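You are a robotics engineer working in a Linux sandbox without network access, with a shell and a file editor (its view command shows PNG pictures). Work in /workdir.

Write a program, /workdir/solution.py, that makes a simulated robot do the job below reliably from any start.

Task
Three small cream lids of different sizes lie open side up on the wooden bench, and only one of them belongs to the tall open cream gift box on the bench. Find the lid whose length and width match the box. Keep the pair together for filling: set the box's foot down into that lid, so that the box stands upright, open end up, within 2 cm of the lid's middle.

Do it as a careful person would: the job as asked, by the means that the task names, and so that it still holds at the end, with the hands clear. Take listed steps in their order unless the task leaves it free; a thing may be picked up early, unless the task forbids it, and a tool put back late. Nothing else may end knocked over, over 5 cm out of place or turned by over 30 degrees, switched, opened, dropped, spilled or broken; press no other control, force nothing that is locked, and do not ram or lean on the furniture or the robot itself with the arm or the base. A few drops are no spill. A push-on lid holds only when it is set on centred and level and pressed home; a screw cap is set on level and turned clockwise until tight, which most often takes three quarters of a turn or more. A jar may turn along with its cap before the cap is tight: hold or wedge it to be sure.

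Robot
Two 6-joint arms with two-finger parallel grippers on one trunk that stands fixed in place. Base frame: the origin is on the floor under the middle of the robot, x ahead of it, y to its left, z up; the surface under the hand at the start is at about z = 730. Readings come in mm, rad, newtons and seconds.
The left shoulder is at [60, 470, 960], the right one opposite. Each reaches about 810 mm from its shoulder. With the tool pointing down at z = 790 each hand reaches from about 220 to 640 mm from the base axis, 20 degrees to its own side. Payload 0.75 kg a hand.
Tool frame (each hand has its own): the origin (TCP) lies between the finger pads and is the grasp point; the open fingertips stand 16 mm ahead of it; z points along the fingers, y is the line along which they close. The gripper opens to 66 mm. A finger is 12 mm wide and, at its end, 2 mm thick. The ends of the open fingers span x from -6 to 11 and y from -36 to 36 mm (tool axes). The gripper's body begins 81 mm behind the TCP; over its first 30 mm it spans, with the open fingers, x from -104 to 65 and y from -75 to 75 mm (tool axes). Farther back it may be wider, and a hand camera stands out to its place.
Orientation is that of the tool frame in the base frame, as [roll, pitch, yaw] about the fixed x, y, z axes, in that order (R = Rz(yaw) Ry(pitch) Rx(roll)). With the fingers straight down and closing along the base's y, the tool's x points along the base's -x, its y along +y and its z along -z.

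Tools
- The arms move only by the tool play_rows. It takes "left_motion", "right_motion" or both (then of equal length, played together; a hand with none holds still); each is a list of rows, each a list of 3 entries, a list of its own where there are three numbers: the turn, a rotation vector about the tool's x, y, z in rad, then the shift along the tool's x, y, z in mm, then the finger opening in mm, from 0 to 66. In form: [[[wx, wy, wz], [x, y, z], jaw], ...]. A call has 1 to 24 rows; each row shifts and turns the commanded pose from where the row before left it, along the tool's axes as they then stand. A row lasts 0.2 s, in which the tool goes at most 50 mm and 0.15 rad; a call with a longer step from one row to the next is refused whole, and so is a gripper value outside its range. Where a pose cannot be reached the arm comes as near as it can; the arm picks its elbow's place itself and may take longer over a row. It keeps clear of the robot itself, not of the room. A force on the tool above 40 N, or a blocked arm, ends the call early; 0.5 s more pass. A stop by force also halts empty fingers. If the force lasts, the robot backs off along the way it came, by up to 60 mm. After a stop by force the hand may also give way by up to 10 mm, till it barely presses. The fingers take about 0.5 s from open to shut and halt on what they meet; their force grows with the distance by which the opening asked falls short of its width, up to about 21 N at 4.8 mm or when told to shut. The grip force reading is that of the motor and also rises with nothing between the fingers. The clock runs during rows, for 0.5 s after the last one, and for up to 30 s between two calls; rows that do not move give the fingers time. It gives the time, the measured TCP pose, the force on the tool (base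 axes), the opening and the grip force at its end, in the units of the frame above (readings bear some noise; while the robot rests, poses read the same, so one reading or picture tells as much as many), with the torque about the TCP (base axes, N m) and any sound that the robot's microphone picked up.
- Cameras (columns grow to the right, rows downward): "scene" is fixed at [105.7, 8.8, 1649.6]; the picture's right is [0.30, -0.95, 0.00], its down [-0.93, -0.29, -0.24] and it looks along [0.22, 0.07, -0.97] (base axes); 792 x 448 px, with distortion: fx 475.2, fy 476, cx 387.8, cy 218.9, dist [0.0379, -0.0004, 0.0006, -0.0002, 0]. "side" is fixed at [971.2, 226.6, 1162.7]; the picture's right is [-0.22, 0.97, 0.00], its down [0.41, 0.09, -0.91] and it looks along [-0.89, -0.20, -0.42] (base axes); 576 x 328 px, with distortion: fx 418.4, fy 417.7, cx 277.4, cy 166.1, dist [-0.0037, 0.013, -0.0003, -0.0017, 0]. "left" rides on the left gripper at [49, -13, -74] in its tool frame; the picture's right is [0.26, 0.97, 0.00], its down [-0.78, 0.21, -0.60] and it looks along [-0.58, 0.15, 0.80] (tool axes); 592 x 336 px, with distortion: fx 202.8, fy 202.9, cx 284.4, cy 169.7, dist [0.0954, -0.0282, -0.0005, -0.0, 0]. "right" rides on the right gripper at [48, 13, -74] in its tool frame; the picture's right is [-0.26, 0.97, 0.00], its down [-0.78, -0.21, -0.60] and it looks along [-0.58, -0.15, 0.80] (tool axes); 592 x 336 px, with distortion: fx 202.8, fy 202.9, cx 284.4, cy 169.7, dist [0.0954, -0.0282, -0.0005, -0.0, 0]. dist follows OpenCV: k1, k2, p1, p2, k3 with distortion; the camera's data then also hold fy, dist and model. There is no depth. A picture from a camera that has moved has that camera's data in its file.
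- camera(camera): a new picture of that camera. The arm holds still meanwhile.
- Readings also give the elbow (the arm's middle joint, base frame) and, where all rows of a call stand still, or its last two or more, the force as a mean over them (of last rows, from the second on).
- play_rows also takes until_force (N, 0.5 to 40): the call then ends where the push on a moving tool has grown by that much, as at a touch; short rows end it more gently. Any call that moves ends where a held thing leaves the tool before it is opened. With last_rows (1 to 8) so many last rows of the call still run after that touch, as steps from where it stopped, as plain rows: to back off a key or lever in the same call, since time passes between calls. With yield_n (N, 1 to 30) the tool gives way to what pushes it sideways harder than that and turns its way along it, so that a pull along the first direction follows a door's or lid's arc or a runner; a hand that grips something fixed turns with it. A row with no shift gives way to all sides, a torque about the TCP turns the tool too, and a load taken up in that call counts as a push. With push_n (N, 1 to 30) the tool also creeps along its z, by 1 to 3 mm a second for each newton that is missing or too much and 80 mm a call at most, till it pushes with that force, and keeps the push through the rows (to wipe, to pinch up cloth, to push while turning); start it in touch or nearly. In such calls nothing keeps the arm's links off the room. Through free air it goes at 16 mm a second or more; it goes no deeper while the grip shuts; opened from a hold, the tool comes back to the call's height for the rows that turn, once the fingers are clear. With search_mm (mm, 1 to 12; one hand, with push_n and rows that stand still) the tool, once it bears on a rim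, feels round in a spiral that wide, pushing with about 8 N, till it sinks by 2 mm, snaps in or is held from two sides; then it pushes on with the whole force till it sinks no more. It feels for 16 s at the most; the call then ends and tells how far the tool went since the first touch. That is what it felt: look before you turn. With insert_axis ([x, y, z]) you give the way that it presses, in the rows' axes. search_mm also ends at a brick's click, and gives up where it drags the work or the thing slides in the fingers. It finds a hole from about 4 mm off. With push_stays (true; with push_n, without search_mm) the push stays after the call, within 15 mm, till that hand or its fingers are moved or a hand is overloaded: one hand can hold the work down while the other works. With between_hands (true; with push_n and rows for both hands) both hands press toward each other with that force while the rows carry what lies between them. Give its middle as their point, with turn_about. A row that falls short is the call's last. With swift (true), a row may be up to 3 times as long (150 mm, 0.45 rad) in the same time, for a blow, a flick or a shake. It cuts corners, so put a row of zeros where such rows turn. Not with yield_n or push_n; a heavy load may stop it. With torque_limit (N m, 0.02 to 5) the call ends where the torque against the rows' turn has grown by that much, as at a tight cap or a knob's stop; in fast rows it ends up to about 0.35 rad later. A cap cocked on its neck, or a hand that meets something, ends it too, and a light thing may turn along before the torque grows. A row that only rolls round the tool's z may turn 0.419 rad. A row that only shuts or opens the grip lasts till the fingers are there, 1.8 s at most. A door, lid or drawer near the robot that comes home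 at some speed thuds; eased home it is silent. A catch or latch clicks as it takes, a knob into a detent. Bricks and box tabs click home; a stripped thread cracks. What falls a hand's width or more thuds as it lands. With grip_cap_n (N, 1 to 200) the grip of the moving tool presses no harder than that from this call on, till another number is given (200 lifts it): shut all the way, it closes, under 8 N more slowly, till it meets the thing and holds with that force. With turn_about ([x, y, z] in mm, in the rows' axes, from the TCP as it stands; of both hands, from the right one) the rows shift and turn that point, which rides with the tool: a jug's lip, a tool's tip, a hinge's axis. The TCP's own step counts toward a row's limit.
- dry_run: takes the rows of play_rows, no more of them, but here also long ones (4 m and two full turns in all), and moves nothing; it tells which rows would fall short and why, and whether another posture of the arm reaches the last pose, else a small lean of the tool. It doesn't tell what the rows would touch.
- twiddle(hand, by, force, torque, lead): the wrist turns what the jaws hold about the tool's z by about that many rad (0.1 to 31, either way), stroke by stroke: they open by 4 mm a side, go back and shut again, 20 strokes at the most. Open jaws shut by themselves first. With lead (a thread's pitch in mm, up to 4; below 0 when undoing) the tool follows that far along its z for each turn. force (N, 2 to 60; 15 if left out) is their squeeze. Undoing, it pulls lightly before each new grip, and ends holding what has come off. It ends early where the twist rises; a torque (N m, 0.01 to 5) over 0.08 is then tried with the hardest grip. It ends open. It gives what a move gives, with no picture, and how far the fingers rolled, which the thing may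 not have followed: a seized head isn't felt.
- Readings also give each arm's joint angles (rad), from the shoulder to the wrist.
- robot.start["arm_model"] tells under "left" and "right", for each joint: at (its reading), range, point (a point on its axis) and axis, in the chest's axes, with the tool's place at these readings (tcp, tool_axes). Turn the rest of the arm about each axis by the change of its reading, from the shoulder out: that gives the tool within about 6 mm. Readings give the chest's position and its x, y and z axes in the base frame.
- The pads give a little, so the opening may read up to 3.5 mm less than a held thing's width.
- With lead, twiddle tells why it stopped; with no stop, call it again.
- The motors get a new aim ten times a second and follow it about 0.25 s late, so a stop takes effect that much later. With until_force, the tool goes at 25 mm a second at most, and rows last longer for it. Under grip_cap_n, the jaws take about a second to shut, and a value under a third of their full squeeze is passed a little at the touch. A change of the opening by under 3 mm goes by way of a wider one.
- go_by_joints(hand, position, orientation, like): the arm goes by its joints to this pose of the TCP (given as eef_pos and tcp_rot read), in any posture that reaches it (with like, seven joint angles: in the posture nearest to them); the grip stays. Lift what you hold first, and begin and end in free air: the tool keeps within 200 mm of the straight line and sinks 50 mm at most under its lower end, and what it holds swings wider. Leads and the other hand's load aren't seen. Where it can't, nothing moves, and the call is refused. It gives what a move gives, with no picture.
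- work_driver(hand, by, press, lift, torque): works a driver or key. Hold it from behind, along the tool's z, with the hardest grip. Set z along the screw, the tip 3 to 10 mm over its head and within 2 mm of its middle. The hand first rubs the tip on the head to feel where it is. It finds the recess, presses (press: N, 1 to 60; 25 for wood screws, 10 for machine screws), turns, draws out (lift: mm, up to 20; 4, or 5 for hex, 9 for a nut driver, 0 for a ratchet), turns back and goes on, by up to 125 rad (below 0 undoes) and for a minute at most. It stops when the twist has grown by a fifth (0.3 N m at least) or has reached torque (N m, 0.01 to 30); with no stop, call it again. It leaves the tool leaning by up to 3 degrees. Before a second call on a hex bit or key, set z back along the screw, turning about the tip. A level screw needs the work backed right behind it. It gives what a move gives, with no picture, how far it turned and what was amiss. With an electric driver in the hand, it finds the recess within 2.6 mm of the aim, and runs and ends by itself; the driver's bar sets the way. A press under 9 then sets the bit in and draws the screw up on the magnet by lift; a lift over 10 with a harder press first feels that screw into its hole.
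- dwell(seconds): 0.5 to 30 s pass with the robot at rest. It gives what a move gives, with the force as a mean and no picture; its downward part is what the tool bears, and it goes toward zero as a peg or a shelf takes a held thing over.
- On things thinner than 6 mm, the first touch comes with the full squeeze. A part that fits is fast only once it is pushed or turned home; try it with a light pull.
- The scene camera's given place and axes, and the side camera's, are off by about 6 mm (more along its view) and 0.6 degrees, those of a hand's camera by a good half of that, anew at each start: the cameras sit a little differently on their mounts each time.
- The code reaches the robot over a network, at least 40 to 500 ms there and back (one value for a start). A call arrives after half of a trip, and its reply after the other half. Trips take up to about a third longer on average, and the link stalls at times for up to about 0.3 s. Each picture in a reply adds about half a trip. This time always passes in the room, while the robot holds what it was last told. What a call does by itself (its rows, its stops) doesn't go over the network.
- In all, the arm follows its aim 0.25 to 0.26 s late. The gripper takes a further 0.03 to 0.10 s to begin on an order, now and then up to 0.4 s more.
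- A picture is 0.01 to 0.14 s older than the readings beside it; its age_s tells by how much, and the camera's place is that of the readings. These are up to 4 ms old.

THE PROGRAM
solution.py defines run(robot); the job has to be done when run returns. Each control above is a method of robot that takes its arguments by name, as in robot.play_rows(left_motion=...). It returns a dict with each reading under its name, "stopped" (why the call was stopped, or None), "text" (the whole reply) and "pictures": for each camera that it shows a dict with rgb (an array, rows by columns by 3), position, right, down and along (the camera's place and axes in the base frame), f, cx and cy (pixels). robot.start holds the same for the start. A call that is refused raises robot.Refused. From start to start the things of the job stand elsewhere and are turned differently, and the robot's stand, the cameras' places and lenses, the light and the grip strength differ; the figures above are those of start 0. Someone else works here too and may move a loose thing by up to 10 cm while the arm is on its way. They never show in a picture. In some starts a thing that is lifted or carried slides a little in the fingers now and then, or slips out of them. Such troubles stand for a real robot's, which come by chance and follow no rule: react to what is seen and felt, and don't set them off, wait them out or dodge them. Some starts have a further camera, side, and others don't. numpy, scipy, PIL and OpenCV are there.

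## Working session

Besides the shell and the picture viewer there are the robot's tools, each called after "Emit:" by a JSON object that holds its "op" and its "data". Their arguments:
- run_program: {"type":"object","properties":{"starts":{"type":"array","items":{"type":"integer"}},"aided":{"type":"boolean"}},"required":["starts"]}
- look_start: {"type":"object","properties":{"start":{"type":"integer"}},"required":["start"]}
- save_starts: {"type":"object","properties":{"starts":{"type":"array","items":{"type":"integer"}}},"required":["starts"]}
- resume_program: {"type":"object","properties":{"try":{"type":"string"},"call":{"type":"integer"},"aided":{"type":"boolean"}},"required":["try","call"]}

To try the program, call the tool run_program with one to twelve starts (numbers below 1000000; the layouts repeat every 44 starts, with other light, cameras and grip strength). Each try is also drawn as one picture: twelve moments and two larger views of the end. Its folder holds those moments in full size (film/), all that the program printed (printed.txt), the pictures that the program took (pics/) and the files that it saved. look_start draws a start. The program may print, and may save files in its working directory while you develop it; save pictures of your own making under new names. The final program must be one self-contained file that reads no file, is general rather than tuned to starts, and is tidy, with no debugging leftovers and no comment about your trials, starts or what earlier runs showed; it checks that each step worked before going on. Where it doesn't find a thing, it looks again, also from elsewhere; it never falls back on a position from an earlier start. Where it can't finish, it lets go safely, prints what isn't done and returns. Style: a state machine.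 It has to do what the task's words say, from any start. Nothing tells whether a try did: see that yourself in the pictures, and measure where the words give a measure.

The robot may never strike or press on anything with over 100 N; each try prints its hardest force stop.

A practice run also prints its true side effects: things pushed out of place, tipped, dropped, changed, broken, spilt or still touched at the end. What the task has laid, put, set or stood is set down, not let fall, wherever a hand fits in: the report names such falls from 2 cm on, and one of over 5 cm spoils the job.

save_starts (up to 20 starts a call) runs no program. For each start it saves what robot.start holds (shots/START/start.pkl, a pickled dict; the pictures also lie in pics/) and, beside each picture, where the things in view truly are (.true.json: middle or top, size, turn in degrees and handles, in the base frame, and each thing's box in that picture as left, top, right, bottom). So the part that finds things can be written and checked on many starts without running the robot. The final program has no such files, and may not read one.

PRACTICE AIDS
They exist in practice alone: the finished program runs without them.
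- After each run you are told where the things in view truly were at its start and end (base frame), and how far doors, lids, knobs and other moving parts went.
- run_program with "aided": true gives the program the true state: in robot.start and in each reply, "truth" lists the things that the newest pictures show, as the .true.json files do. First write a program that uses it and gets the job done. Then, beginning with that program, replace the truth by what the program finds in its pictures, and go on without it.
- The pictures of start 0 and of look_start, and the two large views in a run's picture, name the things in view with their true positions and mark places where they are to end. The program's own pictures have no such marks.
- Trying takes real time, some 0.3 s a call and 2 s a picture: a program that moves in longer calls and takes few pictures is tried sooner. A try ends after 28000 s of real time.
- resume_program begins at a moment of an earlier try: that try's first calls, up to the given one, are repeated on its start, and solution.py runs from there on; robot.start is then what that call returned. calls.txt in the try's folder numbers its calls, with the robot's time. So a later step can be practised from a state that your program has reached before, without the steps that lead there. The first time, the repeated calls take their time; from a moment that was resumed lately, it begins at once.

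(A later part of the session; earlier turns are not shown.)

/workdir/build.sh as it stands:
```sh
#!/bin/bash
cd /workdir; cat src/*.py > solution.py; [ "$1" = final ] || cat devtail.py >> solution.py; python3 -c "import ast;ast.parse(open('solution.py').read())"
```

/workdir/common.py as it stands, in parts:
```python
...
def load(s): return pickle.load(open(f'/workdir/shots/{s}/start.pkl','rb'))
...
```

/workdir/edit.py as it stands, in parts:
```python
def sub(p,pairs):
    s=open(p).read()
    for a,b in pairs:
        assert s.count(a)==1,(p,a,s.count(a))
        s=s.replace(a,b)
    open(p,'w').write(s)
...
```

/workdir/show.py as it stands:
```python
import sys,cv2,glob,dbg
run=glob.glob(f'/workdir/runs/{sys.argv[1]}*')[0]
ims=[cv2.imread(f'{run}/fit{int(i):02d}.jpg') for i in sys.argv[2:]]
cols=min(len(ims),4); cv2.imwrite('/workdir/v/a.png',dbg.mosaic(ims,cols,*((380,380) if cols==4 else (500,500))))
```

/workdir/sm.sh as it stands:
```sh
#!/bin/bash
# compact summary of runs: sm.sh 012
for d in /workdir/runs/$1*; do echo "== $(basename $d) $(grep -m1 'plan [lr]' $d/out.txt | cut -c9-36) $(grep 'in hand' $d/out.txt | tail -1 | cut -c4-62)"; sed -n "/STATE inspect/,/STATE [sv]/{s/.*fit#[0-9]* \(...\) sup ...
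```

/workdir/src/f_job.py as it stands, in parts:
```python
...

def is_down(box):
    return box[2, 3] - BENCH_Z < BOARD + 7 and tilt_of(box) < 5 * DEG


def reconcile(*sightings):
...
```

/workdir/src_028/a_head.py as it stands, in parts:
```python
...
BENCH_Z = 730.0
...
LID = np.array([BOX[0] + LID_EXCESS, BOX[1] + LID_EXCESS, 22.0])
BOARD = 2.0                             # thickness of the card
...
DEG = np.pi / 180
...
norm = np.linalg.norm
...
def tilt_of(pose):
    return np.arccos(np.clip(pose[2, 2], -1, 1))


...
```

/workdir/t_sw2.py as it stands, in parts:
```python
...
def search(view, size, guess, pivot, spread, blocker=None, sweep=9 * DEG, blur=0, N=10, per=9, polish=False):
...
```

Emit:
{"op": "run_program", "data": {"starts": [67,68,69,70,72,73,74,75], "aided": true}}

```text
start 67: the program ran to its end; ended at 111 s after 60 calls; force stops 1, the hardest at 40 N; side effects: none; picture: runs/033_start67/film.png
truly, at the start (base frame, mm): wide gift box middle [419.0, 16.0, 786.0], turned -45.0 degrees; wide gift box lid middle [590.0, -33.0, 741.0], turned -36.0 degrees; slim gift box lid middle [391.0, 164.0, 741.0], turned -45.0 degrees; maroon gift box lid middle [504.0, -133.0, 736.0], turned -45.0 degrees; front left blank near short wall middle [409.0, 277.0, 731.0], turned to 0.0 degrees (shut 0.0, open 90.0); front right blank near short wall middle [524.0, 162.0, 731.0], turned to 0.0 degrees (shut 0.0, open 90.0); front left blank right long wall middle [497.0, 285.0, 731.0], turned to 0.0 degrees (shut 0.0, open 90.0); box blank middle [453.0, 325.0, 731.0], turned -42.0 degrees; front right blank left long wall middle [533.0, 250.0, 731.0], turned to 0.0 degrees (shut 0.0, open 90.0); front left blank left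 long wall middle [408.0, 365.0, 731.0], turned to 0.0 degrees (shut 0.0, open 90.0)
truly, at the end (base frame, mm): wide gift box middle [594.0, -51.0, 788.0], turned -38.0 degrees; wide gift box lid middle [593.0, -50.0, 741.0], turned -38.0 degrees; batch card middle [304.0, 431.0, 731.0], turned -45.0 degrees; ink pad middle [240.0, 580.0, 738.0], turned -45.0 degrees; bone folder middle [399.0, 520.0, 733.0], turned -37.0 degrees; front left blank left long wall middle [408.0, 365.0, 731.0], turned to 0.0 degrees (shut 0.0, open 90.0); rubber stamp middle [191.0, 672.0, 769.0], turned -45.0 degrees; box blank middle [453.0, 325.0, 731.0], turned -42.0 degrees; front left blank near short wall middle [409.0, 277.0, 731.0], turned to 0.0 degrees (shut 0.0, open 90.0); front left blank far short wall middle [496.0, 374.0, 731.0], turned to 0.0 degrees (shut 0.0, open 90.0); banded bundle of 20 blanks middle [516.0, 615.0, 750.0], turned -43.0 degrees; stay tape reel middle [361.0, 757.0, 739.0], turned -45.0 degrees; top bench blank near short wall middle [564.0, 433.0, 735.0], turned to -0.0 degrees (shut 0.0, open 90.0); middle bench blank near short wall middle [562.0, 435.0, 733.0], turned to 0.0 degrees (shut 0.0, open 90.0); top bench blank left long wall middle [564.0, 522.0, 735.0], turned to -0.0 degrees (shut 0.0, open 90.0); front left blank right long wall middle [497.0, 285.0, 731.0], turned to 0.0 degrees (shut 0.0, open 90.0)
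truly, parts that move: front left blank near short wall turns from 0 (shut) to 90 (open) degrees: 0 at the start, 0 to 0 on the way, 0 at the end; front right blank near short wall turns from 0 (shut) to 90 (open) degrees: 0 at the start, 0 to 0 on the way, 0 at the end; front left blank right long wall turns from 0 (shut) to 90 (open) degrees: 0 at the start, 0 to 0 on the way, 0 at the end; front right blank left long wall turns from 0 (shut) to 90 (open) degrees: 0 at the start, 0 to 0 on the way, 0 at the end; front left blank left long wall turns from 0 (shut) to 90 (open) degrees: 0 at the start, 0 to 0 on the way, 0 at the end; front left blank far short wall turns from 0 (shut) to 90 (open) degrees: 0 at the start, 0 to 0 on the way, 0 at the end; top bench blank near short wall turns from 0 (shut) to 90 (open) degrees: -0 at the start, -0 to -0 on the way, -0 at the end; middle bench blank near short wall turns from 0 (shut) to 90 (open) degrees: 0 at the start, 0 to 0 on the way, 0 at the end
Done: the box stands in its lid.
survey plan approach pick carry tilt measure enter seat release inspect verify

start 68: the program ran to its end; ended at 113 s after 55 calls; force stops 0; side effects: none; picture: runs/033_start68/film.png
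truly, at the start (base frame, mm): wide gift box middle [389.0, 30.0, 786.0], turned -45.0 degrees; wide gift box lid middle [525.0, 19.0, 741.0], turned -82.0 degrees; slim gift box lid middle [355.0, 200.0, 741.0], turned -45.0 degrees; maroon gift box lid middle [468.0, -97.0, 736.0], turned -45.0 degrees; front right blank near short wall middle [488.0, 198.0, 731.0], turned to 0.0 degrees (shut 0.0, open 90.0); front left blank near short wall middle [374.0, 312.0, 731.0], turned to 0.0 degrees (shut 0.0, open 90.0); front right blank left long wall middle [498.0, 286.0, 731.0], turned to 0.0 degrees (shut 0.0, open 90.0); front left blank right long wall middle [462.0, 320.0, 731.0], turned to 0.0 degrees (shut 0.0, open 90.0); box blank middle [537.0, 240.0, 731.0], turned -49.0 degrees; box blank middle [417.0, 361.0, 731.0], turned -42.0 degrees; front right blank right long wall middle [577.0, 195.0, 731.0], turned to 0.0 degrees (shut 0.0, open 90.0); front left blank left long wall middle [373.0, 401.0, 731.0], turned to 0.0 degrees (shut 0.0, open 90.0); front right blank far short wall middle [587.0, 283.0, 731.0], turned to 0.0 degrees (shut 0.0, open 90.0); taped tray middle [640.0, 124.0, 739.0], turned -41.0 degrees; front left blank far short wall middle [461.0, 409.0, 731.0], turned to 0.0 degrees (shut 0.0, open 90.0); batch card middle [269.0, 467.0, 731.0], turned -45.0 degrees
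truly, at the end (base frame, mm): wide gift box middle [519.0, 6.0, 788.0], turned -80.0 degrees; wide gift box lid middle [519.0, 6.0, 741.0], turned -81.0 degrees; batch card middle [269.0, 467.0, 731.0], turned -45.0 degrees; bone folder middle [364.0, 555.0, 733.0], turned -37.0 degrees; front left blank left long wall middle [373.0, 401.0, 731.0], turned to 0.0 degrees (shut 0.0, open 90.0); ink pad middle [205.0, 615.0, 738.0], turned -45.0 degrees; box blank middle [417.0, 361.0, 731.0], turned -42.0 degrees; front left blank near short wall middle [374.0, 312.0, 731.0], turned to 0.0 degrees (shut 0.0, open 90.0); front left blank far short wall middle [461.0, 409.0, 731.0], turned to 0.0 degrees (shut 0.0, open 90.0); rubber stamp middle [156.0, 707.0, 769.0], turned -45.0 degrees; front left blank right long wall middle [462.0, 320.0, 731.0], turned to 0.0 degrees (shut 0.0, open 90.0); top bench blank near short wall middle [528.0, 469.0, 735.0], turned to -0.0 degrees (shut 0.0, open 90.0); banded bundle of 20 blanks middle [481.0, 651.0, 750.0], turned -43.0 degrees; middle bench blank near short wall middle [527.0, 470.0, 733.0], turned to 0.0 degrees (shut 0.0, open 90.0); bottom bench blank near short wall middle [528.0, 469.0, 731.0], turned to 0.0 degrees (shut 0.0, open 90.0); top bench blank left long wall middle [529.0, 557.0, 735.0], turned to -0.0 degrees (shut 0.0, open 90.0)
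truly, parts that move: front right blank near short wall turns from 0 (shut) to 90 (open) degrees: 0 at the start, 0 to 0 on the way, 0 at the end; front left blank near short wall turns from 0 (shut) to 90 (open) degrees: 0 at the start, 0 to 0 on the way, 0 at the end; front right blank left long wall turns from 0 (shut) to 90 (open) degrees: 0 at the start, 0 to 0 on the way, 0 at the end; front left blank right long wall turns from 0 (shut) to 90 (open) degrees: 0 at the start, 0 to 0 on the way, 0 at the end; front right blank right long wall turns from 0 (shut) to 90 (open) degrees: 0 at the start, 0 to 0 on the way, 0 at the end; front left blank left long wall turns from 0 (shut) to 90 (open) degrees: 0 at the start, 0 to 0 on the way, 0 at the end; front right blank far short wall turns from 0 (shut) to 90 (open) degrees: 0 at the start, 0 to 0 on the way, 0 at the end; front left blank far short wall turns from 0 (shut) to 90 (open) degrees: 0 at the start, 0 to 0 on the way, 0 at the end
Done: the box stands in its lid.
survey plan approach pick carry tilt measure enter seat release inspect verify

start 69: the program ran to its end; ended at 107 s after 53 calls; force stops 0; side effects: none; picture: runs/033_start69/film.png
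truly, at the start (base frame, mm): wide gift box middle [426.0, 49.0, 786.0], turned -45.0 degrees; wide gift box lid middle [533.0, -24.0, 741.0], turned 26.0 degrees; slim gift box lid middle [320.0, 235.0, 741.0], turned -45.0 degrees; maroon gift box lid middle [433.0, -62.0, 736.0], turned -45.0 degrees; front right blank near short wall middle [453.0, 233.0, 731.0], turned to 0.0 degrees (shut 0.0, open 90.0); front left blank near short wall middle [338.0, 348.0, 731.0], turned to 0.0 degrees (shut 0.0, open 90.0); front right blank left long wall middle [463.0, 321.0, 731.0], turned to 0.0 degrees (shut 0.0, open 90.0); box blank middle [502.0, 276.0, 731.0], turned -49.0 degrees; front left blank right long wall middle [427.0, 356.0, 731.0], turned to 0.0 degrees (shut 0.0, open 90.0); front right blank right long wall middle [541.0, 230.0, 731.0], turned to 0.0 degrees (shut 0.0, open 90.0); box blank middle [382.0, 396.0, 731.0], turned -42.0 degrees; front right blank far short wall middle [551.0, 318.0, 731.0], turned to 0.0 degrees (shut 0.0, open 90.0); front left blank left long wall middle [337.0, 436.0, 731.0], turned to 0.0 degrees (shut 0.0, open 90.0); front left blank far short wall middle [425.0, 444.0, 731.0], turned to 0.0 degrees (shut 0.0, open 90.0); taped tray middle [605.0, 159.0, 739.0], turned -41.0 degrees; rear right blank near short wall middle [588.0, 367.0, 731.0], turned to 0.0 degrees (shut 0.0, open 90.0)
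truly, at the end (base frame, mm): wide gift box middle [537.0, -14.0, 788.0], turned 26.0 degrees; wide gift box lid middle [537.0, -14.0, 741.0], turned 26.0 degrees; batch card middle [233.0, 502.0, 731.0], turned -45.0 degrees; front left blank left long wall middle [337.0, 436.0, 731.0], turned to 0.0 degrees (shut 0.0, open 90.0); box blank middle [382.0, 396.0, 731.0], turned -42.0 degrees; bone folder middle [329.0, 591.0, 733.0], turned -37.0 degrees; front left blank near short wall middle [338.0, 348.0, 731.0], turned to 0.0 degrees (shut 0.0, open 90.0); front left blank far short wall middle [425.0, 444.0, 731.0], turned to 0.0 degrees (shut 0.0, open 90.0); front left blank right long wall middle [427.0, 356.0, 731.0], turned to 0.0 degrees (shut 0.0, open 90.0); ink pad middle [170.0, 650.0, 738.0], turned -45.0 degrees; top bench blank near short wall middle [493.0, 504.0, 735.0], turned to -0.0 degrees (shut 0.0, open 90.0); middle bench blank near short wall middle [491.0, 506.0, 733.0], turned to 0.0 degrees (shut 0.0, open 90.0); slim gift box lid middle [320.0, 235.0, 741.0], turned -45.0 degrees; front right blank left long wall middle [463.0, 321.0, 731.0], turned to 0.0 degrees (shut 0.0, open 90.0); top bench blank left long wall middle [493.0, 593.0, 735.0], turned to -0.0 degrees (shut 0.0, open 90.0); banded bundle of 20 blanks middle [445.0, 686.0, 750.0], turned -43.0 degrees
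truly, parts that move: front right blank near short wall turns from 0 (shut) to 90 (open) degrees: 0 at the start, 0 to 0 on the way, 0 at the end; front left blank near short wall turns from 0 (shut) to 90 (open) degrees: 0 at the start, 0 to 0 on the way, 0 at the end; front right blank left long wall turns from 0 (shut) to 90 (open) degrees: 0 at the start, 0 to 0 on the way, 0 at the end; front left blank right long wall turns from 0 (shut) to 90 (open) degrees: 0 at the start, 0 to 0 on the way, 0 at the end; front right blank right long wall turns from 0 (shut) to 90 (open) degrees: 0 at the start, 0 to 0 on the way, 0 at the end; front right blank far short wall turns from 0 (shut) to 90 (open) degrees: 0 at the start, 0 to 0 on the way, 0 at the end; front left blank left long wall turns from 0 (shut) to 90 (open) degrees: 0 at the start, 0 to 0 on the way, 0 at the end; front left blank far short wall turns from 0 (shut) to 90 (open) degrees: 0 at the start, 0 to 0 on the way, 0 at the end
Done: the box stands in its lid.
survey plan approach pick carry tilt measure enter seat release inspect verify

start 70: the program ran to its end; ended at 101 s after 53 calls; force stops 0; side effects: none; picture: runs/033_start70/film.png
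truly, at the start (base frame, mm): wide gift box middle [294.0, 136.0, 786.0], turned -45.0 degrees; wide gift box lid middle [489.0, 88.0, 741.0], turned 137.0 degrees; front left blank right long wall middle [427.0, 356.0, 731.0], turned to 0.0 degrees (shut 0.0, open 90.0); front left blank far short wall middle [425.0, 444.0, 731.0], turned to 0.0 degrees (shut 0.0, open 90.0); box blank middle [382.0, 396.0, 731.0], turned -42.0 degrees; front right blank left long wall middle [463.0, 321.0, 731.0], turned to 0.0 degrees (shut 0.0, open 90.0); top bench blank near short wall middle [493.0, 504.0, 735.0], turned to -0.0 degrees (shut 0.0, open 90.0); middle bench blank near short wall middle [491.0, 506.0, 733.0], turned to 0.0 degrees (shut 0.0, open 90.0); front left blank left long wall middle [337.0, 436.0, 731.0], turned to 0.0 degrees (shut 0.0, open 90.0); bottom bench blank near short wall middle [492.0, 505.0, 731.0], turned to 0.0 degrees (shut 0.0, open 90.0); front left blank near short wall middle [338.0, 348.0, 731.0], turned to 0.0 degrees (shut 0.0, open 90.0); maroon gift box lid middle [433.0, -62.0, 736.0], turned -45.0 degrees; front right blank far short wall middle [551.0, 318.0, 731.0], turned to 0.0 degrees (shut 0.0, open 90.0); box blank middle [502.0, 276.0, 731.0], turned -49.0 degrees; rear right blank near short wall middle [588.0, 367.0, 731.0], turned to 0.0 degrees (shut 0.0, open 90.0); rear right blank left long wall middle [583.0, 455.0, 731.0], turned to 0.0 degrees (shut 0.0, open 90.0)
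truly, at the end (base frame, mm): wide gift box middle [479.0, 90.0, 788.0], turned -42.0 degrees; wide gift box lid middle [479.0, 90.0, 741.0], turned 138.0 degrees; batch card middle [233.0, 502.0, 731.0], turned -45.0 degrees; front left blank left long wall middle [337.0, 436.0, 731.0], turned to 0.0 degrees (shut 0.0, open 90.0); bone folder middle [329.0, 591.0, 733.0], turned -37.0 degrees; box blank middle [382.0, 396.0, 731.0], turned -42.0 degrees; front left blank near short wall middle [338.0, 348.0, 731.0], turned to 0.0 degrees (shut 0.0, open 90.0); front left blank far short wall middle [425.0, 444.0, 731.0], turned to 0.0 degrees (shut 0.0, open 90.0); front left blank right long wall middle [427.0, 356.0, 731.0], turned to 0.0 degrees (shut 0.0, open 90.0); ink pad middle [170.0, 650.0, 738.0], turned -45.0 degrees; top bench blank near short wall middle [493.0, 504.0, 735.0], turned to -0.0 degrees (shut 0.0, open 90.0); middle bench blank near short wall middle [491.0, 506.0, 733.0], turned to 0.0 degrees (shut 0.0, open 90.0); slim gift box lid middle [320.0, 235.0, 741.0], turned -45.0 degrees; front right blank left long wall middle [463.0, 321.0, 731.0], turned to 0.0 degrees (shut 0.0, open 90.0); top bench blank left long wall middle [493.0, 593.0, 735.0], turned to -0.0 degrees (shut 0.0, open 90.0); banded bundle of 20 blanks middle [445.0, 686.0, 750.0], turned -43.0 degrees
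truly, parts that move: front left blank right long wall turns from 0 (shut) to 90 (open) degrees: 0 at the start, 0 to 0 on the way, 0 at the end; front left blank far short wall turns from 0 (shut) to 90 (open) degrees: 0 at the start, 0 to 0 on the way, 0 at the end; front right blank left long wall turns from 0 (shut) to 90 (open) degrees: 0 at the start, 0 to 0 on the way, 0 at the end; top bench blank near short wall turns from 0 (shut) to 90 (open) degrees: -0 at the start, -0 to -0 on the way, -0 at the end; middle bench blank near short wall turns from 0 (shut) to 90 (open) degrees: 0 at the start, 0 to 0 on the way, 0 at the end; front left blank left long wall turns from 0 (shut) to 90 (open) degrees: 0 at the start, 0 to 0 on the way, 0 at the end; bottom bench blank near short wall turns from 0 (shut) to 90 (open) degrees: 0 at the start, 0 to 0 on the way, 0 at the end; front left blank near short wall turns from 0 (shut) to 90 (open) degrees: 0 at the start, 0 to 0 on the way, 0 at the end
Done: the box stands in its lid.
survey plan approach pick carry tilt measure enter seat release inspect verify

start 72: the program ran to its end; ended at 119 s after 59 calls; force stops 0; side effects: none; picture: runs/033_start72/film.png
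truly, at the start (base frame, mm): wide gift box middle [313.0, 43.0, 786.0], turned -45.0 degrees; wide gift box lid middle [520.0, -157.0, 741.0], turned 52.0 degrees; slim gift box lid middle [285.0, 129.0, 741.0], turned -45.0 degrees; front right blank near short wall middle [418.0, 127.0, 731.0], turned to 0.0 degrees (shut 0.0, open 90.0); box blank middle [467.0, 170.0, 731.0], turned -49.0 degrees; front right blank left long wall middle [427.0, 215.0, 731.0], turned to 0.0 degrees (shut 0.0, open 90.0); front right blank right long wall middle [506.0, 124.0, 731.0], turned to 0.0 degrees (shut 0.0, open 90.0); front left blank near short wall middle [303.0, 242.0, 731.0], turned to 0.0 degrees (shut 0.0, open 90.0); front left blank right long wall middle [391.0, 250.0, 731.0], turned to 0.0 degrees (shut 0.0, open 90.0); maroon gift box lid middle [398.0, -168.0, 736.0], turned -45.0 degrees; taped tray middle [569.0, 53.0, 739.0], turned -41.0 degrees; box blank middle [346.0, 290.0, 731.0], turned -42.0 degrees; front right blank far short wall middle [516.0, 212.0, 731.0], turned to 0.0 degrees (shut 0.0, open 90.0); front left blank left long wall middle [302.0, 330.0, 731.0], turned to 0.0 degrees (shut 0.0, open 90.0); front left blank far short wall middle [390.0, 338.0, 731.0], turned to 0.0 degrees (shut 0.0, open 90.0); rear right blank near short wall middle [553.0, 261.0, 731.0], turned to 0.0 degrees (shut 0.0, open 90.0)
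truly, at the end (base frame, mm): wide gift box middle [508.0, -157.0, 788.0], turned -128.0 degrees; wide gift box lid middle [508.0, -156.0, 741.0], turned 52.0 degrees; bone folder middle [293.0, 485.0, 733.0], turned -37.0 degrees; batch card middle [198.0, 396.0, 731.0], turned -45.0 degrees; banded bundle of 20 blanks middle [410.0, 580.0, 750.0], turned -43.0 degrees; front left blank left long wall middle [302.0, 330.0, 731.0], turned to 0.0 degrees (shut 0.0, open 90.0); ink pad middle [134.0, 544.0, 738.0], turned -45.0 degrees; front left blank far short wall middle [390.0, 338.0, 731.0], turned to 0.0 degrees (shut 0.0, open 90.0); top bench blank left long wall middle [458.0, 486.0, 735.0], turned to -0.0 degrees (shut 0.0, open 90.0); top bench blank near short wall middle [458.0, 398.0, 735.0], turned to -0.0 degrees (shut 0.0, open 90.0); middle bench blank near short wall middle [456.0, 399.0, 733.0], turned to 0.0 degrees (shut 0.0, open 90.0); box blank middle [346.0, 290.0, 731.0], turned -42.0 degrees; bottom bench blank near short wall middle [457.0, 399.0, 731.0], turned to 0.0 degrees (shut 0.0, open 90.0); box blank middle [502.0, 445.0, 735.0], turned -43.0 degrees; front left blank near short wall middle [303.0, 242.0, 731.0], turned to 0.0 degrees (shut 0.0, open 90.0); stay tape reel middle [255.0, 721.0, 739.0], turned -45.0 degrees
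truly, parts that move: front right blank near short wall turns from 0 (shut) to 90 (open) degrees: 0 at the start, 0 to 0 on the way, 0 at the end; front right blank left long wall turns from 0 (shut) to 90 (open) degrees: 0 at the start, 0 to 0 on the way, 0 at the end; front right blank right long wall turns from 0 (shut) to 90 (open) degrees: 0 at the start, 0 to 0 on the way, 0 at the end; front left blank near short wall turns from 0 (shut) to 90 (open) degrees: 0 at the start, 0 to 0 on the way, 0 at the end; front left blank right long wall turns from 0 (shut) to 90 (open) degrees: 0 at the start, 0 to 0 on the way, 0 at the end; front right blank far short wall turns from 0 (shut) to 90 (open) degrees: 0 at the start, 0 to 0 on the way, 0 at the end; front left blank left long wall turns from 0 (shut) to 90 (open) degrees: 0 at the start, 0 to 0 on the way, 0 at the end; front left blank far short wall turns from 0 (shut) to 90 (open) degrees: 0 at the start, 0 to 0 on the way, 0 at the end
Done: the box stands in its lid.
survey plan approach pick carry tilt measure enter seat release inspect verify

start 73: the program ran to its end; ended at 113 s after 58 calls; force stops 0; side effects: none; picture: runs/033_start73/film.png
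truly, at the start (base frame, mm): wide gift box middle [448.0, -17.0, 786.0], turned -45.0 degrees; wide gift box lid middle [617.0, -117.0, 741.0], turned 94.0 degrees; slim gift box lid middle [320.0, 164.0, 741.0], turned -45.0 degrees; maroon gift box lid middle [433.0, -133.0, 736.0], turned -45.0 degrees; front right blank near short wall middle [453.0, 162.0, 731.0], turned to 0.0 degrees (shut 0.0, open 90.0); box blank middle [502.0, 205.0, 731.0], turned -49.0 degrees; front left blank near short wall middle [338.0, 277.0, 731.0], turned to 0.0 degrees (shut 0.0, open 90.0); front right blank right long wall middle [541.0, 160.0, 731.0], turned to 0.0 degrees (shut 0.0, open 90.0); front right blank left long wall middle [463.0, 250.0, 731.0], turned to 0.0 degrees (shut 0.0, open 90.0); front left blank right long wall middle [427.0, 285.0, 731.0], turned to 0.0 degrees (shut 0.0, open 90.0); taped tray middle [605.0, 88.0, 739.0], turned -41.0 degrees; box blank middle [382.0, 325.0, 731.0], turned -42.0 degrees; front right blank far short wall middle [551.0, 248.0, 731.0], turned to 0.0 degrees (shut 0.0, open 90.0); front left blank left long wall middle [337.0, 365.0, 731.0], turned to 0.0 degrees (shut 0.0, open 90.0); front left blank far short wall middle [425.0, 374.0, 731.0], turned to 0.0 degrees (shut 0.0, open 90.0)
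truly, at the end (base frame, mm): wide gift box middle [611.0, -103.0, 788.0], turned -87.0 degrees; wide gift box lid middle [611.0, -103.0, 741.0], turned 94.0 degrees; batch card middle [233.0, 431.0, 731.0], turned -45.0 degrees; bone folder middle [329.0, 520.0, 733.0], turned -37.0 degrees; front left blank left long wall middle [337.0, 365.0, 731.0], turned to 0.0 degrees (shut 0.0, open 90.0); ink pad middle [170.0, 580.0, 738.0], turned -45.0 degrees; front left blank far short wall middle [425.0, 374.0, 731.0], turned to 0.0 degrees (shut 0.0, open 90.0); box blank middle [382.0, 325.0, 731.0], turned -42.0 degrees; banded bundle of 20 blanks middle [445.0, 615.0, 750.0], turned -43.0 degrees; front left blank near short wall middle [338.0, 277.0, 731.0], turned to 0.0 degrees (shut 0.0, open 90.0); top bench blank near short wall middle [493.0, 433.0, 735.0], turned to -0.0 degrees (shut 0.0, open 90.0); middle bench blank near short wall middle [491.0, 435.0, 733.0], turned to 0.0 degrees (shut 0.0, open 90.0); top bench blank left long wall middle [493.0, 522.0, 735.0], turned to -0.0 degrees (shut 0.0, open 90.0); bottom bench blank near short wall middle [492.0, 434.0, 731.0], turned to 0.0 degrees (shut 0.0, open 90.0); front left blank right long wall middle [427.0, 285.0, 731.0], turned to 0.0 degrees (shut 0.0, open 90.0); box blank middle [537.0, 481.0, 735.0], turned -43.0 degrees
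truly, parts that move: front right blank near short wall turns from 0 (shut) to 90 (open) degrees: 0 at the start, 0 to 0 on the way, 0 at the end; front left blank near short wall turns from 0 (shut) to 90 (open) degrees: 0 at the start, 0 to 0 on the way, 0 at the end; front right blank right long wall turns from 0 (shut) to 90 (open) degrees: 0 at the start, 0 to 0 on the way, 0 at the end; front right blank left long wall turns from 0 (shut) to 90 (open) degrees: 0 at the start, 0 to 0 on the way, 0 at the end; front left blank right long wall turns from 0 (shut) to 90 (open) degrees: 0 at the start, 0 to 0 on the way, 0 at the end; front right blank far short wall turns from 0 (shut) to 90 (open) degrees: 0 at the start, 0 to 0 on the way, 0 at the end; front left blank left long wall turns from 0 (shut) to 90 (open) degrees: 0 at the start, 0 to 0 on the way, 0 at the end; front left blank far short wall turns from 0 (shut) to 90 (open) degrees: 0 at the start, 0 to 0 on the way, 0 at the end
Done: the box stands in its lid.
survey plan approach pick carry tilt measure enter seat release inspect verify

start 74: the program ran to its end; ended at 195 s after 83 calls; force stops 0; side effects: none; picture: runs/033_start74/film.png
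truly, at the start (base frame, mm): wide gift box middle [408.0, 49.0, 786.0], turned -45.0 degrees; wide gift box lid middle [472.0, -57.0, 741.0], turned 119.0 degrees; front right blank left long wall middle [427.0, 215.0, 731.0], turned to 0.0 degrees (shut 0.0, open 90.0); front left blank right long wall middle [391.0, 250.0, 731.0], turned to 0.0 degrees (shut 0.0, open 90.0); front right blank near short wall middle [418.0, 127.0, 731.0], turned to 0.0 degrees (shut 0.0, open 90.0); box blank middle [467.0, 170.0, 731.0], turned -49.0 degrees; slim gift box lid middle [285.0, 129.0, 741.0], turned -45.0 degrees; front left blank near short wall middle [303.0, 242.0, 731.0], turned to 0.0 degrees (shut 0.0, open 90.0); box blank middle [346.0, 290.0, 731.0], turned -42.0 degrees; maroon gift box lid middle [398.0, -168.0, 736.0], turned -45.0 degrees; front right blank far short wall middle [516.0, 212.0, 731.0], turned to 0.0 degrees (shut 0.0, open 90.0); front right blank right long wall middle [506.0, 124.0, 731.0], turned to 0.0 degrees (shut 0.0, open 90.0); front left blank far short wall middle [390.0, 338.0, 731.0], turned to 0.0 degrees (shut 0.0, open 90.0); front left blank left long wall middle [302.0, 330.0, 731.0], turned to 0.0 degrees (shut 0.0, open 90.0); rear right blank near short wall middle [553.0, 261.0, 731.0], turned to 0.0 degrees (shut 0.0, open 90.0); top bench blank near short wall middle [458.0, 398.0, 735.0], turned to -0.0 degrees (shut 0.0, open 90.0)
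truly, at the end (base frame, mm): wide gift box middle [445.0, -42.0, 788.0], turned -61.0 degrees; wide gift box lid middle [446.0, -42.0, 741.0], turned 119.0 degrees; bone folder middle [293.0, 485.0, 733.0], turned -37.0 degrees; batch card middle [198.0, 396.0, 731.0], turned -45.0 degrees; banded bundle of 20 blanks middle [410.0, 580.0, 750.0], turned -43.0 degrees; ink pad middle [134.0, 544.0, 738.0], turned -45.0 degrees; front left blank left long wall middle [302.0, 330.0, 731.0], turned to 0.0 degrees (shut 0.0, open 90.0); top bench blank left long wall middle [458.0, 486.0, 735.0], turned to -0.0 degrees (shut 0.0, open 90.0); front left blank far short wall middle [390.0, 338.0, 731.0], turned to 0.0 degrees (shut 0.0, open 90.0); top bench blank near short wall middle [458.0, 398.0, 735.0], turned to -0.0 degrees (shut 0.0, open 90.0); middle bench blank near short wall middle [456.0, 399.0, 733.0], turned to 0.0 degrees (shut 0.0, open 90.0); bottom bench blank near short wall middle [457.0, 399.0, 731.0], turned to 0.0 degrees (shut 0.0, open 90.0); box blank middle [346.0, 290.0, 731.0], turned -42.0 degrees; box blank middle [502.0, 445.0, 735.0], turned -43.0 degrees; stay tape reel middle [255.0, 721.0, 739.0], turned -45.0 degrees; front left blank near short wall middle [303.0, 242.0, 731.0], turned to 0.0 degrees (shut 0.0, open 90.0)
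truly, parts that move: front right blank left long wall turns from 0 (shut) to 90 (open) degrees: 0 at the start, 0 to 0 on the way, 0 at the end; front left blank right long wall turns from 0 (shut) to 90 (open) degrees: 0 at the start, 0 to 0 on the way, 0 at the end; front right blank near short wall turns from 0 (shut) to 90 (open) degrees: 0 at the start, 0 to 0 on the way, 0 at the end; front left blank near short wall turns from 0 (shut) to 90 (open) degrees: 0 at the start, 0 to 0 on the way, 0 at the end; front right blank far short wall turns from 0 (shut) to 90 (open) degrees: 0 at the start, 0 to 0 on the way, 0 at the end; front right blank right long wall turns from 0 (shut) to 90 (open) degrees: 0 at the start, 0 to 0 on the way, 0 at the end; front left blank far short wall turns from 0 (shut) to 90 (open) degrees: 0 at the start, 0 to 0 on the way, 0 at the end; front left blank left long wall turns from 0 (shut) to 90 (open) degrees: 0 at the start, 0 to 0 on the way, 0 at the end
Done: the box stands in its lid.
survey plan approach pick carry tilt measure enter seat lift_out tilt measure enter seat release inspect verify

start 75: the program ran to its end; ended at 102 s after 51 calls; force stops 0; side effects: none; picture: runs/033_start75/film.png
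truly, at the start (base frame, mm): wide gift box middle [334.0, -17.0, 786.0], turned -45.0 degrees; wide gift box lid middle [576.0, -61.0, 741.0], turned 154.0 degrees; slim gift box lid middle [355.0, 129.0, 741.0], turned -45.0 degrees; front left blank near short wall middle [374.0, 242.0, 731.0], turned to 0.0 degrees (shut 0.0, open 90.0); maroon gift box lid middle [469.0, -168.0, 736.0], turned -45.0 degrees; front right blank near short wall middle [488.0, 127.0, 731.0], turned to 0.0 degrees (shut 0.0, open 90.0); front left blank right long wall middle [462.0, 250.0, 731.0], turned to 0.0 degrees (shut 0.0, open 90.0); box blank middle [417.0, 290.0, 731.0], turned -42.0 degrees; front right blank left long wall middle [498.0, 215.0, 731.0], turned to 0.0 degrees (shut 0.0, open 90.0); front left blank left long wall middle [372.0, 330.0, 731.0], turned to 0.0 degrees (shut 0.0, open 90.0); box blank middle [537.0, 170.0, 731.0], turned -49.0 degrees; front left blank far short wall middle [461.0, 338.0, 731.0], turned to 0.0 degrees (shut 0.0, open 90.0); front right blank right long wall middle [577.0, 125.0, 731.0], turned to 0.0 degrees (shut 0.0, open 90.0); front right blank far short wall middle [586.0, 213.0, 731.0], turned to 0.0 degrees (shut 0.0, open 90.0); batch card middle [269.0, 396.0, 731.0], turned -45.0 degrees; taped tray middle [640.0, 53.0, 739.0], turned -41.0 degrees
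truly, at the end (base frame, mm): wide gift box middle [587.0, -80.0, 788.0], turned -27.0 degrees; wide gift box lid middle [586.0, -79.0, 741.0], turned 153.0 degrees; batch card middle [269.0, 396.0, 731.0], turned -45.0 degrees; bone folder middle [364.0, 485.0, 733.0], turned -37.0 degrees; ink pad middle [205.0, 544.0, 738.0], turned -45.0 degrees; rubber stamp middle [155.0, 636.0, 769.0], turned -45.0 degrees; front left blank left long wall middle [372.0, 330.0, 731.0], turned to 0.0 degrees (shut 0.0, open 90.0); banded bundle of 20 blanks middle [481.0, 580.0, 750.0], turned -43.0 degrees; front left blank far short wall middle [461.0, 338.0, 731.0], turned to 0.0 degrees (shut 0.0, open 90.0); box blank middle [417.0, 290.0, 731.0], turned -42.0 degrees; stay tape reel middle [325.0, 721.0, 739.0], turned -45.0 degrees; top bench blank left long wall middle [529.0, 487.0, 735.0], turned to -0.0 degrees (shut 0.0, open 90.0); front left blank near short wall middle [374.0, 242.0, 731.0], turned to 0.0 degrees (shut 0.0, open 90.0); top bench blank near short wall middle [528.0, 398.0, 735.0], turned to -0.0 degrees (shut 0.0, open 90.0); middle bench blank near short wall middle [527.0, 400.0, 733.0], turned to 0.0 degrees (shut 0.0, open 90.0); front left blank right long wall middle [462.0, 250.0, 731.0], turned to 0.0 degrees (shut 0.0, open 90.0)
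truly, parts that move: front left blank near short wall turns from 0 (shut) to 90 (open) degrees: 0 at the start, 0 to 0 on the way, 0 at the end; front right blank near short wall turns from 0 (shut) to 90 (open) degrees: 0 at the start, 0 to 0 on the way, 0 at the end; front left blank right long wall turns from 0 (shut) to 90 (open) degrees: 0 at the start, 0 to 0 on the way, 0 at the end; front right blank left long wall turns from 0 (shut) to 90 (open) degrees: 0 at the start, 0 to 0 on the way, 0 at the end; front left blank left long wall turns from 0 (shut) to 90 (open) degrees: 0 at the start, 0 to 0 on the way, 0 at the end; front left blank far short wall turns from 0 (shut) to 90 (open) degrees: 0 at the start, 0 to 0 on the way, 0 at the end; front right blank right long wall turns from 0 (shut) to 90 (open) degrees: 0 at the start, 0 to 0 on the way, 0 at the end; front right blank far short wall turns from 0 (shut) to 90 (open) degrees: 0 at the start, 0 to 0 on the way, 0 at the end
Done: the box stands in its lid.
survey plan approach pick carry tilt measure enter seat release inspect verify
```

```bash
cd /workdir; ./sm.sh 033; grep -E "STATE|in hand|truth|lead_to|seat|measure" runs/033_start74/out.txt | sed -n 8,50p | cut -c1-170
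```

```text
== 033_start67 right width 2.0 lean 30 [-43 in hand True [-0.3 -0.6 -0.3] [-0.2  0.1 -0.2] width 1.3
STOPPED play_rows stopped in row 3 (right hand): the force on the tool passed its limit at 40 N (the readings
measure enter inset [12.2 10.7] depth -28.6 rpy [19.3 12.6 1.9] ERR [ 0.1 0.2 -0.6] m0.4/30
seat release inset [-12.2 -9. ] depth 18.8 rpy [ 0.5 0.1 -0.5] 
INSPECT box 0.76 67
COLLAR 1.00
== 033_start68 left width 44.0 lean 30 [-12 in hand True [-1.3 -1.   3.5] [-0.1  0.1  1.4] width 42.8
measure enter inset [13.9 13.1] depth -26.3 rpy [19.3 12. 1.1] ERR [-0.3 0.3 -0.2] m2.7/60
seat release inset [-13.1 -8.3] depth 17.5 rpy [ 0.2 -0.5 -0.1] 
INSPECT box 0.64 54
COLLAR 0.88
== 033_start69 left width 2.0 lean 30 [-43. in hand True [-0.5 -0.5 -3.8] [0.3 0.3 0.2] width 0.7
measure enter inset [8.8 2.3] depth -21.5 rpy [-19.2 11.4 1.3] ERR [-1.7 0.1 -0.3] m6.4/27
seat release inset [-10.8 -6.8] depth 18.6 rpy [-0.4 -0. -0.3] 
INSPECT box 0.82 52
COLLAR 1.00
== 033_start70 left width 44.0 lean 10 [ 0. in hand True [-0.1 -1.   0.5] [ 0.1 -0.  -0.1] width 42.7
measure enter inset [9.8 7.6] depth -27.1 rpy [19.8 -9.5 -0.5] ERR [ 0.2 -1.1 0.2] m9.8/44
seat release inset [-5.7 -9.3] depth 19.5 rpy [ 0.2 -0.8 0.3] 
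INSPECT box 0.73 46
COLLAR 1.00
== 033_start72 right width 44.0 lean 10 [ 0 in hand True [-0.4  0.8  0.8] [ 0.4 -0.2  0.2] width 42.7
measure enter inset [9.7 9.2] depth -24.9 rpy [-16.8 -13. -1.3] ERR [-0.4 -0.4 0.8] m1.9/53
seat release inset [ -6.9 -10. ] depth 20.4 rpy [-0.4 -0.1 0.3] 
INSPECT box 0.75 53
COLLAR 0.80
== 033_start73 right width 2.0 lean 30 [-43 in hand True [1.1 0.5 4.8] [-0.9 -0.   1. ] width 0.7
measure enter inset [9.6 3. ] depth -17.3 rpy [-18.4 10.8 1.3] ERR [ 0.5 -0.8 0.1] m2.1/33
seat release inset [-11.1 -9.3] depth 24.1 rpy [-0.4 0.2 -0.2] 
INSPECT box 0.84 41
COLLAR 1.00
== 033_start74 left width 44.0 lean 30 [-12 in hand True [-0.3  0.2 -0.8] [ 0.3 -1.6  1.6] width 42.6
measure enter inset [12.4 9.4] depth -22.3 rpy [ 20.9 -10. 1. ] ERR [-1.1 -1. 0.8] m4.5/33
seat lift_out inset [-5.8 -8.3] depth 12.6 rpy [0.7 0.1 0.4] 
TE lift_out the box did not go down into the lid
measure enter inset [23.8 18. ] depth -26.7 rpy [ 18.2 -11.7 -0.3] ERR [0.8 1.5 1. ] m4.8/26
seat release inset [-4.9 -9.3] depth 14.6 rpy [ 0. -1.1 0.1] 
INSPECT box 0.77 60
COLLAR 1.00
== 033_start75 right width 2.0 lean 30 [-43 in hand True [-0.3  4.1  7.9] [-1.3 -0.2 -0.3] width 0.7
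measure enter inset [17.6 9.4] depth -27.6 rpy [18.9 12. -1. ] ERR [0.6 0. 0.2] m3.3/39
seat release inset [-14.5 -8.5] depth 20.2 rpy [ 0.6 -0.1 -0.2] 
INSPECT box 0.63 35
COLLAR 1.00
   truth@22 box [411  52 836] -44 t0 f49; box lid [472 -57 741] 119 t0 f0;
   in hand True [-0.1  0.  -0.4] [ 0.8 -0.   2.2] width 42.6
STATE carry call 23 
   truth@25 box [475 -58 833] -59 t1 f46; box lid [472 -57 741] 119 t0 f0;
   in hand True [-0.1  0.  -0.4] [ 0.8 -0.   2.2] width 42.6
STATE tilt call 26 
STATE measure call 28 
   truth@31 box [462 -63 845] -60 t23 f47; box lid [472 -57 741] 119 t0 f0;
   in hand True [-0.1  0.  -0.4] [ 0.8 -0.   2.2] width 42.6
   truth@33 box [462 -63 844] -60 t23 f46; box lid [472 -57 741] 119 t0 f0;
   truth@38 box [462 -62 841] -60 t23 f43; box lid [472 -57 741] 119 t0 f0;
   in hand True [-0.1  0.  -0.4] [ 0.8 -0.   2.2] width 42.6
   measure enter call 40 inset [12.4  9.4] depth -22.3 rpy [ 20.9 -10.    1. ] ERR [-1.1 -1.   0.8]
STATE enter call 40 
   lead_to True call 41 inset [9.5 8.9] depth -9.2 rpy [ 19.1 -10.1   0.1] 
   truth@42 box [460 -59 827] -61 t21 f29; box lid [472 -57 741] 119 t0 f0;
   in hand True [-0.1  0.  -0.4] [ 0.8 -0.   2.2] width 42.6
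   lead_to True call 44 inset [9.2 9.8] depth 7.1 rpy [ 19.1 -10.8  -0.2] 
STATE seat call 44 
   truth@48 box [459 -49 788] -61 t0 f2; box lid [459 -50 741] 119 t0 f0;
   in hand True [-0.3  0.2 -0.8] [ 0.3 -1.6  1.6] width 42.6
   seat lift_out call 49 inset [-5.8 -8.3] depth 12.6 rpy [0.7 0.1 0.4] 
STATE lift_out call 49 the box did not go down into the lid
   truth@51 box [461 -47 827] -60 t1 f40; box lid [459 -48 741] 119 t0 f0;
   in hand True [-0.3  0.2 -0.8] [ 0.3 -1.6  1.6] width 42.6
STATE tilt call 52 
STATE measure call 54 
   truth@59 box [461 -58 847] -61 t22 f48; box lid [459 -48 741] 119 t0 f0;
   in hand True [-0.3  0.2 -0.8] [ 0.3 -1.6  1.6] width 42.6
   truth@61 box [461 -59 847] -61 t22 f48; box lid [459 -48 741] 119 t0 f0;
   truth@63 box [461 -59 846] -61 t22 f48; box lid [459 -48 741] 119 t0 f0;
   in hand True [-0.3  0.2 -0.8] [ 0.3 -1.6  1.6] width 42.6
   measure enter call 65 inset [23.8 18. ] depth -26.7 rpy [ 18.2 -11.7  -0.3] ERR [0.8 1.5 1. ]
STATE enter call 65 
   lead_to True call 67 inset [ 8.5 11.2] depth -9.9 rpy [19.1 -9.1  0.2] 
   truth@68 box [450 -52 829] -61 t22 f32; box lid [459 -48 741] 119 t0 f0;
   in hand True [-0.3  0.2 -0.8] [ 0.3 -1.6  1.6] width 42.6
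   lead_to True call 70 inset [10.8  8.7] depth 6.6 rpy [ 18.9 -11.1  -0.2] 
STATE seat call 70 
   truth@74 box [445 -42 788] -61 t0 f2; box lid [446 -42 741] 119 t0 f0;
   in hand True [-0.3  0.2 -0.8] [ 0.3 -1.6  1.6] width 42.6
   seat release call 75 inset [-4.9 -9.3] depth 14.6 rpy [ 0.  -1.1  0.1] 
STATE release call 75 
```

```bash
cd /workdir && cat > t_seat.py <<'E'
import glob,re,numpy as np
rows=[]
for f in sorted(glob.glob('runs/01[2-9]*/out.txt')+glob.glob('runs/0[2-9]*/out.txt')):
    last=None
    for l in open(f):
        if 'truth@' in l: last=l
        m=re.match(r'\s+seat (\w+) call \d+ inset \[(.*?)\] depth (\S+) rpy \[(.*?)\]',l)
        if m and last:
            t=re.search(r'box \[\s*(\S+)\s+(\S+)\s+(\S+)\] (\S+) t(\d+) f(\S+);',last)
            if not t: continue
            rpy=np.array(m[4].split(),float)
            rows.append((f.split('/')[1],m[1],float(m[3]),np.hypot(*rpy[:2]),int(t[3]),int(t[5]),t[6]))
good=[r for r in rows if r[4]<=790 and r[5]<=2]
print(len(rows),len(good),'est depth when truly seated',np.percentile([r[2] for r in good],[0,2,5,25,50,75,100]),'tilt',np.percentile([r[3] for r in good],[50,95,100]))
for r in rows:
    if r not in good or r[1]!='release': print(r)
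E
python3 t_seat.py
```

```text
77 70 est depth when truly seated [12.6   13.98  15.235 17.6   19.8   21.1   24.3  ] tilt [0.56080584 1.45605833 3.04138127]
('012_start7', 'release', 22.5, np.float64(0.3), 791, 4, '2')
('013_start13', 'lift_out', 16.5, np.float64(0.3605551275463989), 789, 2, '2')
('013_start3', 'lift_out', 16.1, np.float64(1.3038404810405297), 797, 13, '2')
('016_start3', 'lift_out', 25.2, np.float64(11.803812943282354), 797, 13, '2')
('017_start19', 'lift_out', 3.3, np.float64(2.8425340807103794), 806, 2, '19')
('020_start29', 'release', 21.7, np.float64(0.41231056256176607), 791, 5, '2')
('025_start51', 'lift_out', 19.0, np.float64(1.4560219778561037), 799, 11, '5')
('028_start71', 'lift_out', 22.8, np.float64(15.200328943809078), 797, 14, '2')
('033_start74', 'lift_out', 12.6, np.float64(0.7071067811865475), 788, 0, '2')
```

```bash
cd /workdir && grep -E "STATE|in hand|truth|fit#1[3-6]|seat" runs/025_start51/out.txt | sed -n 26,48p | cut -c1-150; grep "plan " runs/025_start51/out.txt;  python3 show.py 025_start51 13 14 15 16
```

```text
   fit#14 box sup 0.47 n 32 d [  4.9   1.6 -10.6] [-0.5  4.6  0.8]
   in hand False [-0.1  2.  -2.9] [ 0.1 -0.  -0.8] width 2.6
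   seat lift_out call 50 inset [-5.5 -6.4] depth 19.0 rpy [ 0.4 -1.4  1. ] 
STATE lift_out call 50 the box did not go down into the lid
   truth@52 box [ 576 -143  837] 5 t3 f48; box lid [ 580 -143  741] -175 t0 f0;
   fit#15 box sup 0.86 n 69 d [ 0.8  0.4 -0.6] [-0.3  0.6  0. ]
   in hand True [-0.1  2.  -2.9] [ 0.1 -0.  -0.8] width 1.3
STATE tilt call 53 
STATE measure call 55 
   truth@58 box [ 577 -147  843] 5 t22 f45; box lid [ 580 -143  741] -175 t0 f0;
   fit#16 box sup 0.78 n 62 d [ 0.7  0.5 -0.6] [-0.3  0.5  0.1]
   in hand True [-0.1  2.  -2.9] [ 0.1 -0.  -0.8] width 1.3
   truth@60 box [ 577 -147  842] 5 t22 f45; box lid [ 580 -143  741] -175 t0 f0;
   truth@63 box [ 577 -147  840] 5 t21 f43; box lid [ 580 -143  741] -175 t0 f0;
   in hand True [-0.1  2.  -2.9] [ 0.1 -0.  -0.8] width 1.3
STATE enter call 65 
   truth@67 box [ 577 -152  828] 5 t21 f30; box lid [ 580 -143  741] -175 t0 f0;
   in hand True [-0.1  2.  -2.9] [ 0.1 -0.  -0.8] width 1.3
STATE seat call 69 
   truth@73 box [ 574 -155  790] 3 t2 f2; box lid [ 576 -156  741] -177 t0 f0;
   in hand True [-0.1  2.  -2.4] [ 0.4 -0.9 -1.1] width 1.7
   seat release call 74 inset [ -7.5 -10.5] depth 21.6 rpy [ 0.1  0.2 -0. ] 
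STATE release call 74 
STATE plan call 3 
   plan right width 2.0 lean 30 [-43.5   6.5 105. ] box [428.2  61.8] -45 lid [ 590.8 -149.8] 5
```

View /workdir/v/a.png

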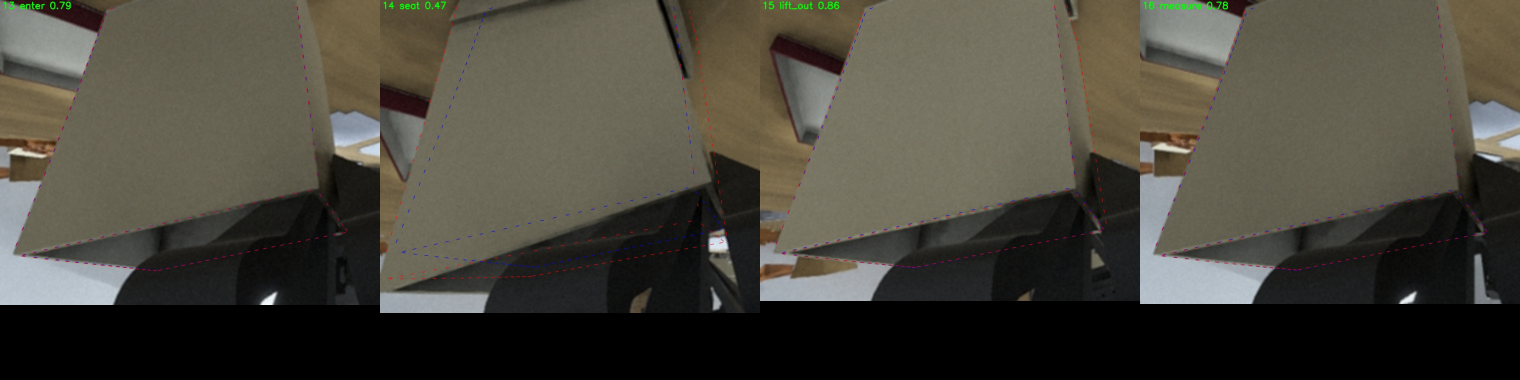

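```bash
cd /workdir && python3 - <<'E'
from edit import *
sub('src/f_job.py',[('''def is_down(box):
    return box[2, 3] - BENCH_Z < BOARD + 7 and tilt_of(box) < 5 * DEG
''','''def is_down(box):
    """Whether the box is upright with its foot well under the height of the lid's rim."""
    return box[2, 3] - BENCH_Z < LID[2] - 9 and tilt_of(box) < 5 * DEG
''')])
E
cat > t_mv.py <<'E'
import pickle,glob,os,numpy as np
n=0
for r in sorted(glob.glob('runs/01[1-9]*')+glob.glob('runs/0[2-9]*')):
    if not os.path.exists(r+'/log.pkl'): continue
    L=pickle.load(open(r+'/log.pkl','rb')); first={}; picked=False; ent=False; out={}; n+=1
    for l in L:
        if l['state'] in('pick',): picked=True
        if l['state'] in('enter','seat'): ent=True
        T=l.get('reply',{}).get('truth',[]); names=[t['name'] for t in T]
        for t in T:
            if names.count(t['name'])>1 or 'blank' in t['name'] or 'centre' not in t: continue
            c=np.array(t['centre']); f=first.setdefault(t['name'],c)
            if t['name']=='wide gift box' and picked or t['name']=='wide gift box lid' and ent: continue
            if np.linalg.norm(c-f)>6: out.setdefault(t['name'],(l['state'],l['call'],(c-f).round().tolist()))
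    if out: print(r,out)
print(n)
E
python3 t_mv.py
```

```text
81
```

```bash
cd /workdir && ./build.sh && python3 -c "print([(s,s%44) for s in (880003,500023,44012,4418,777000,123446)])"
```

```text
[(880003, 3), (500023, 7), (44012, 12), (4418, 18), (777000, 4), (123446, 26)]
```

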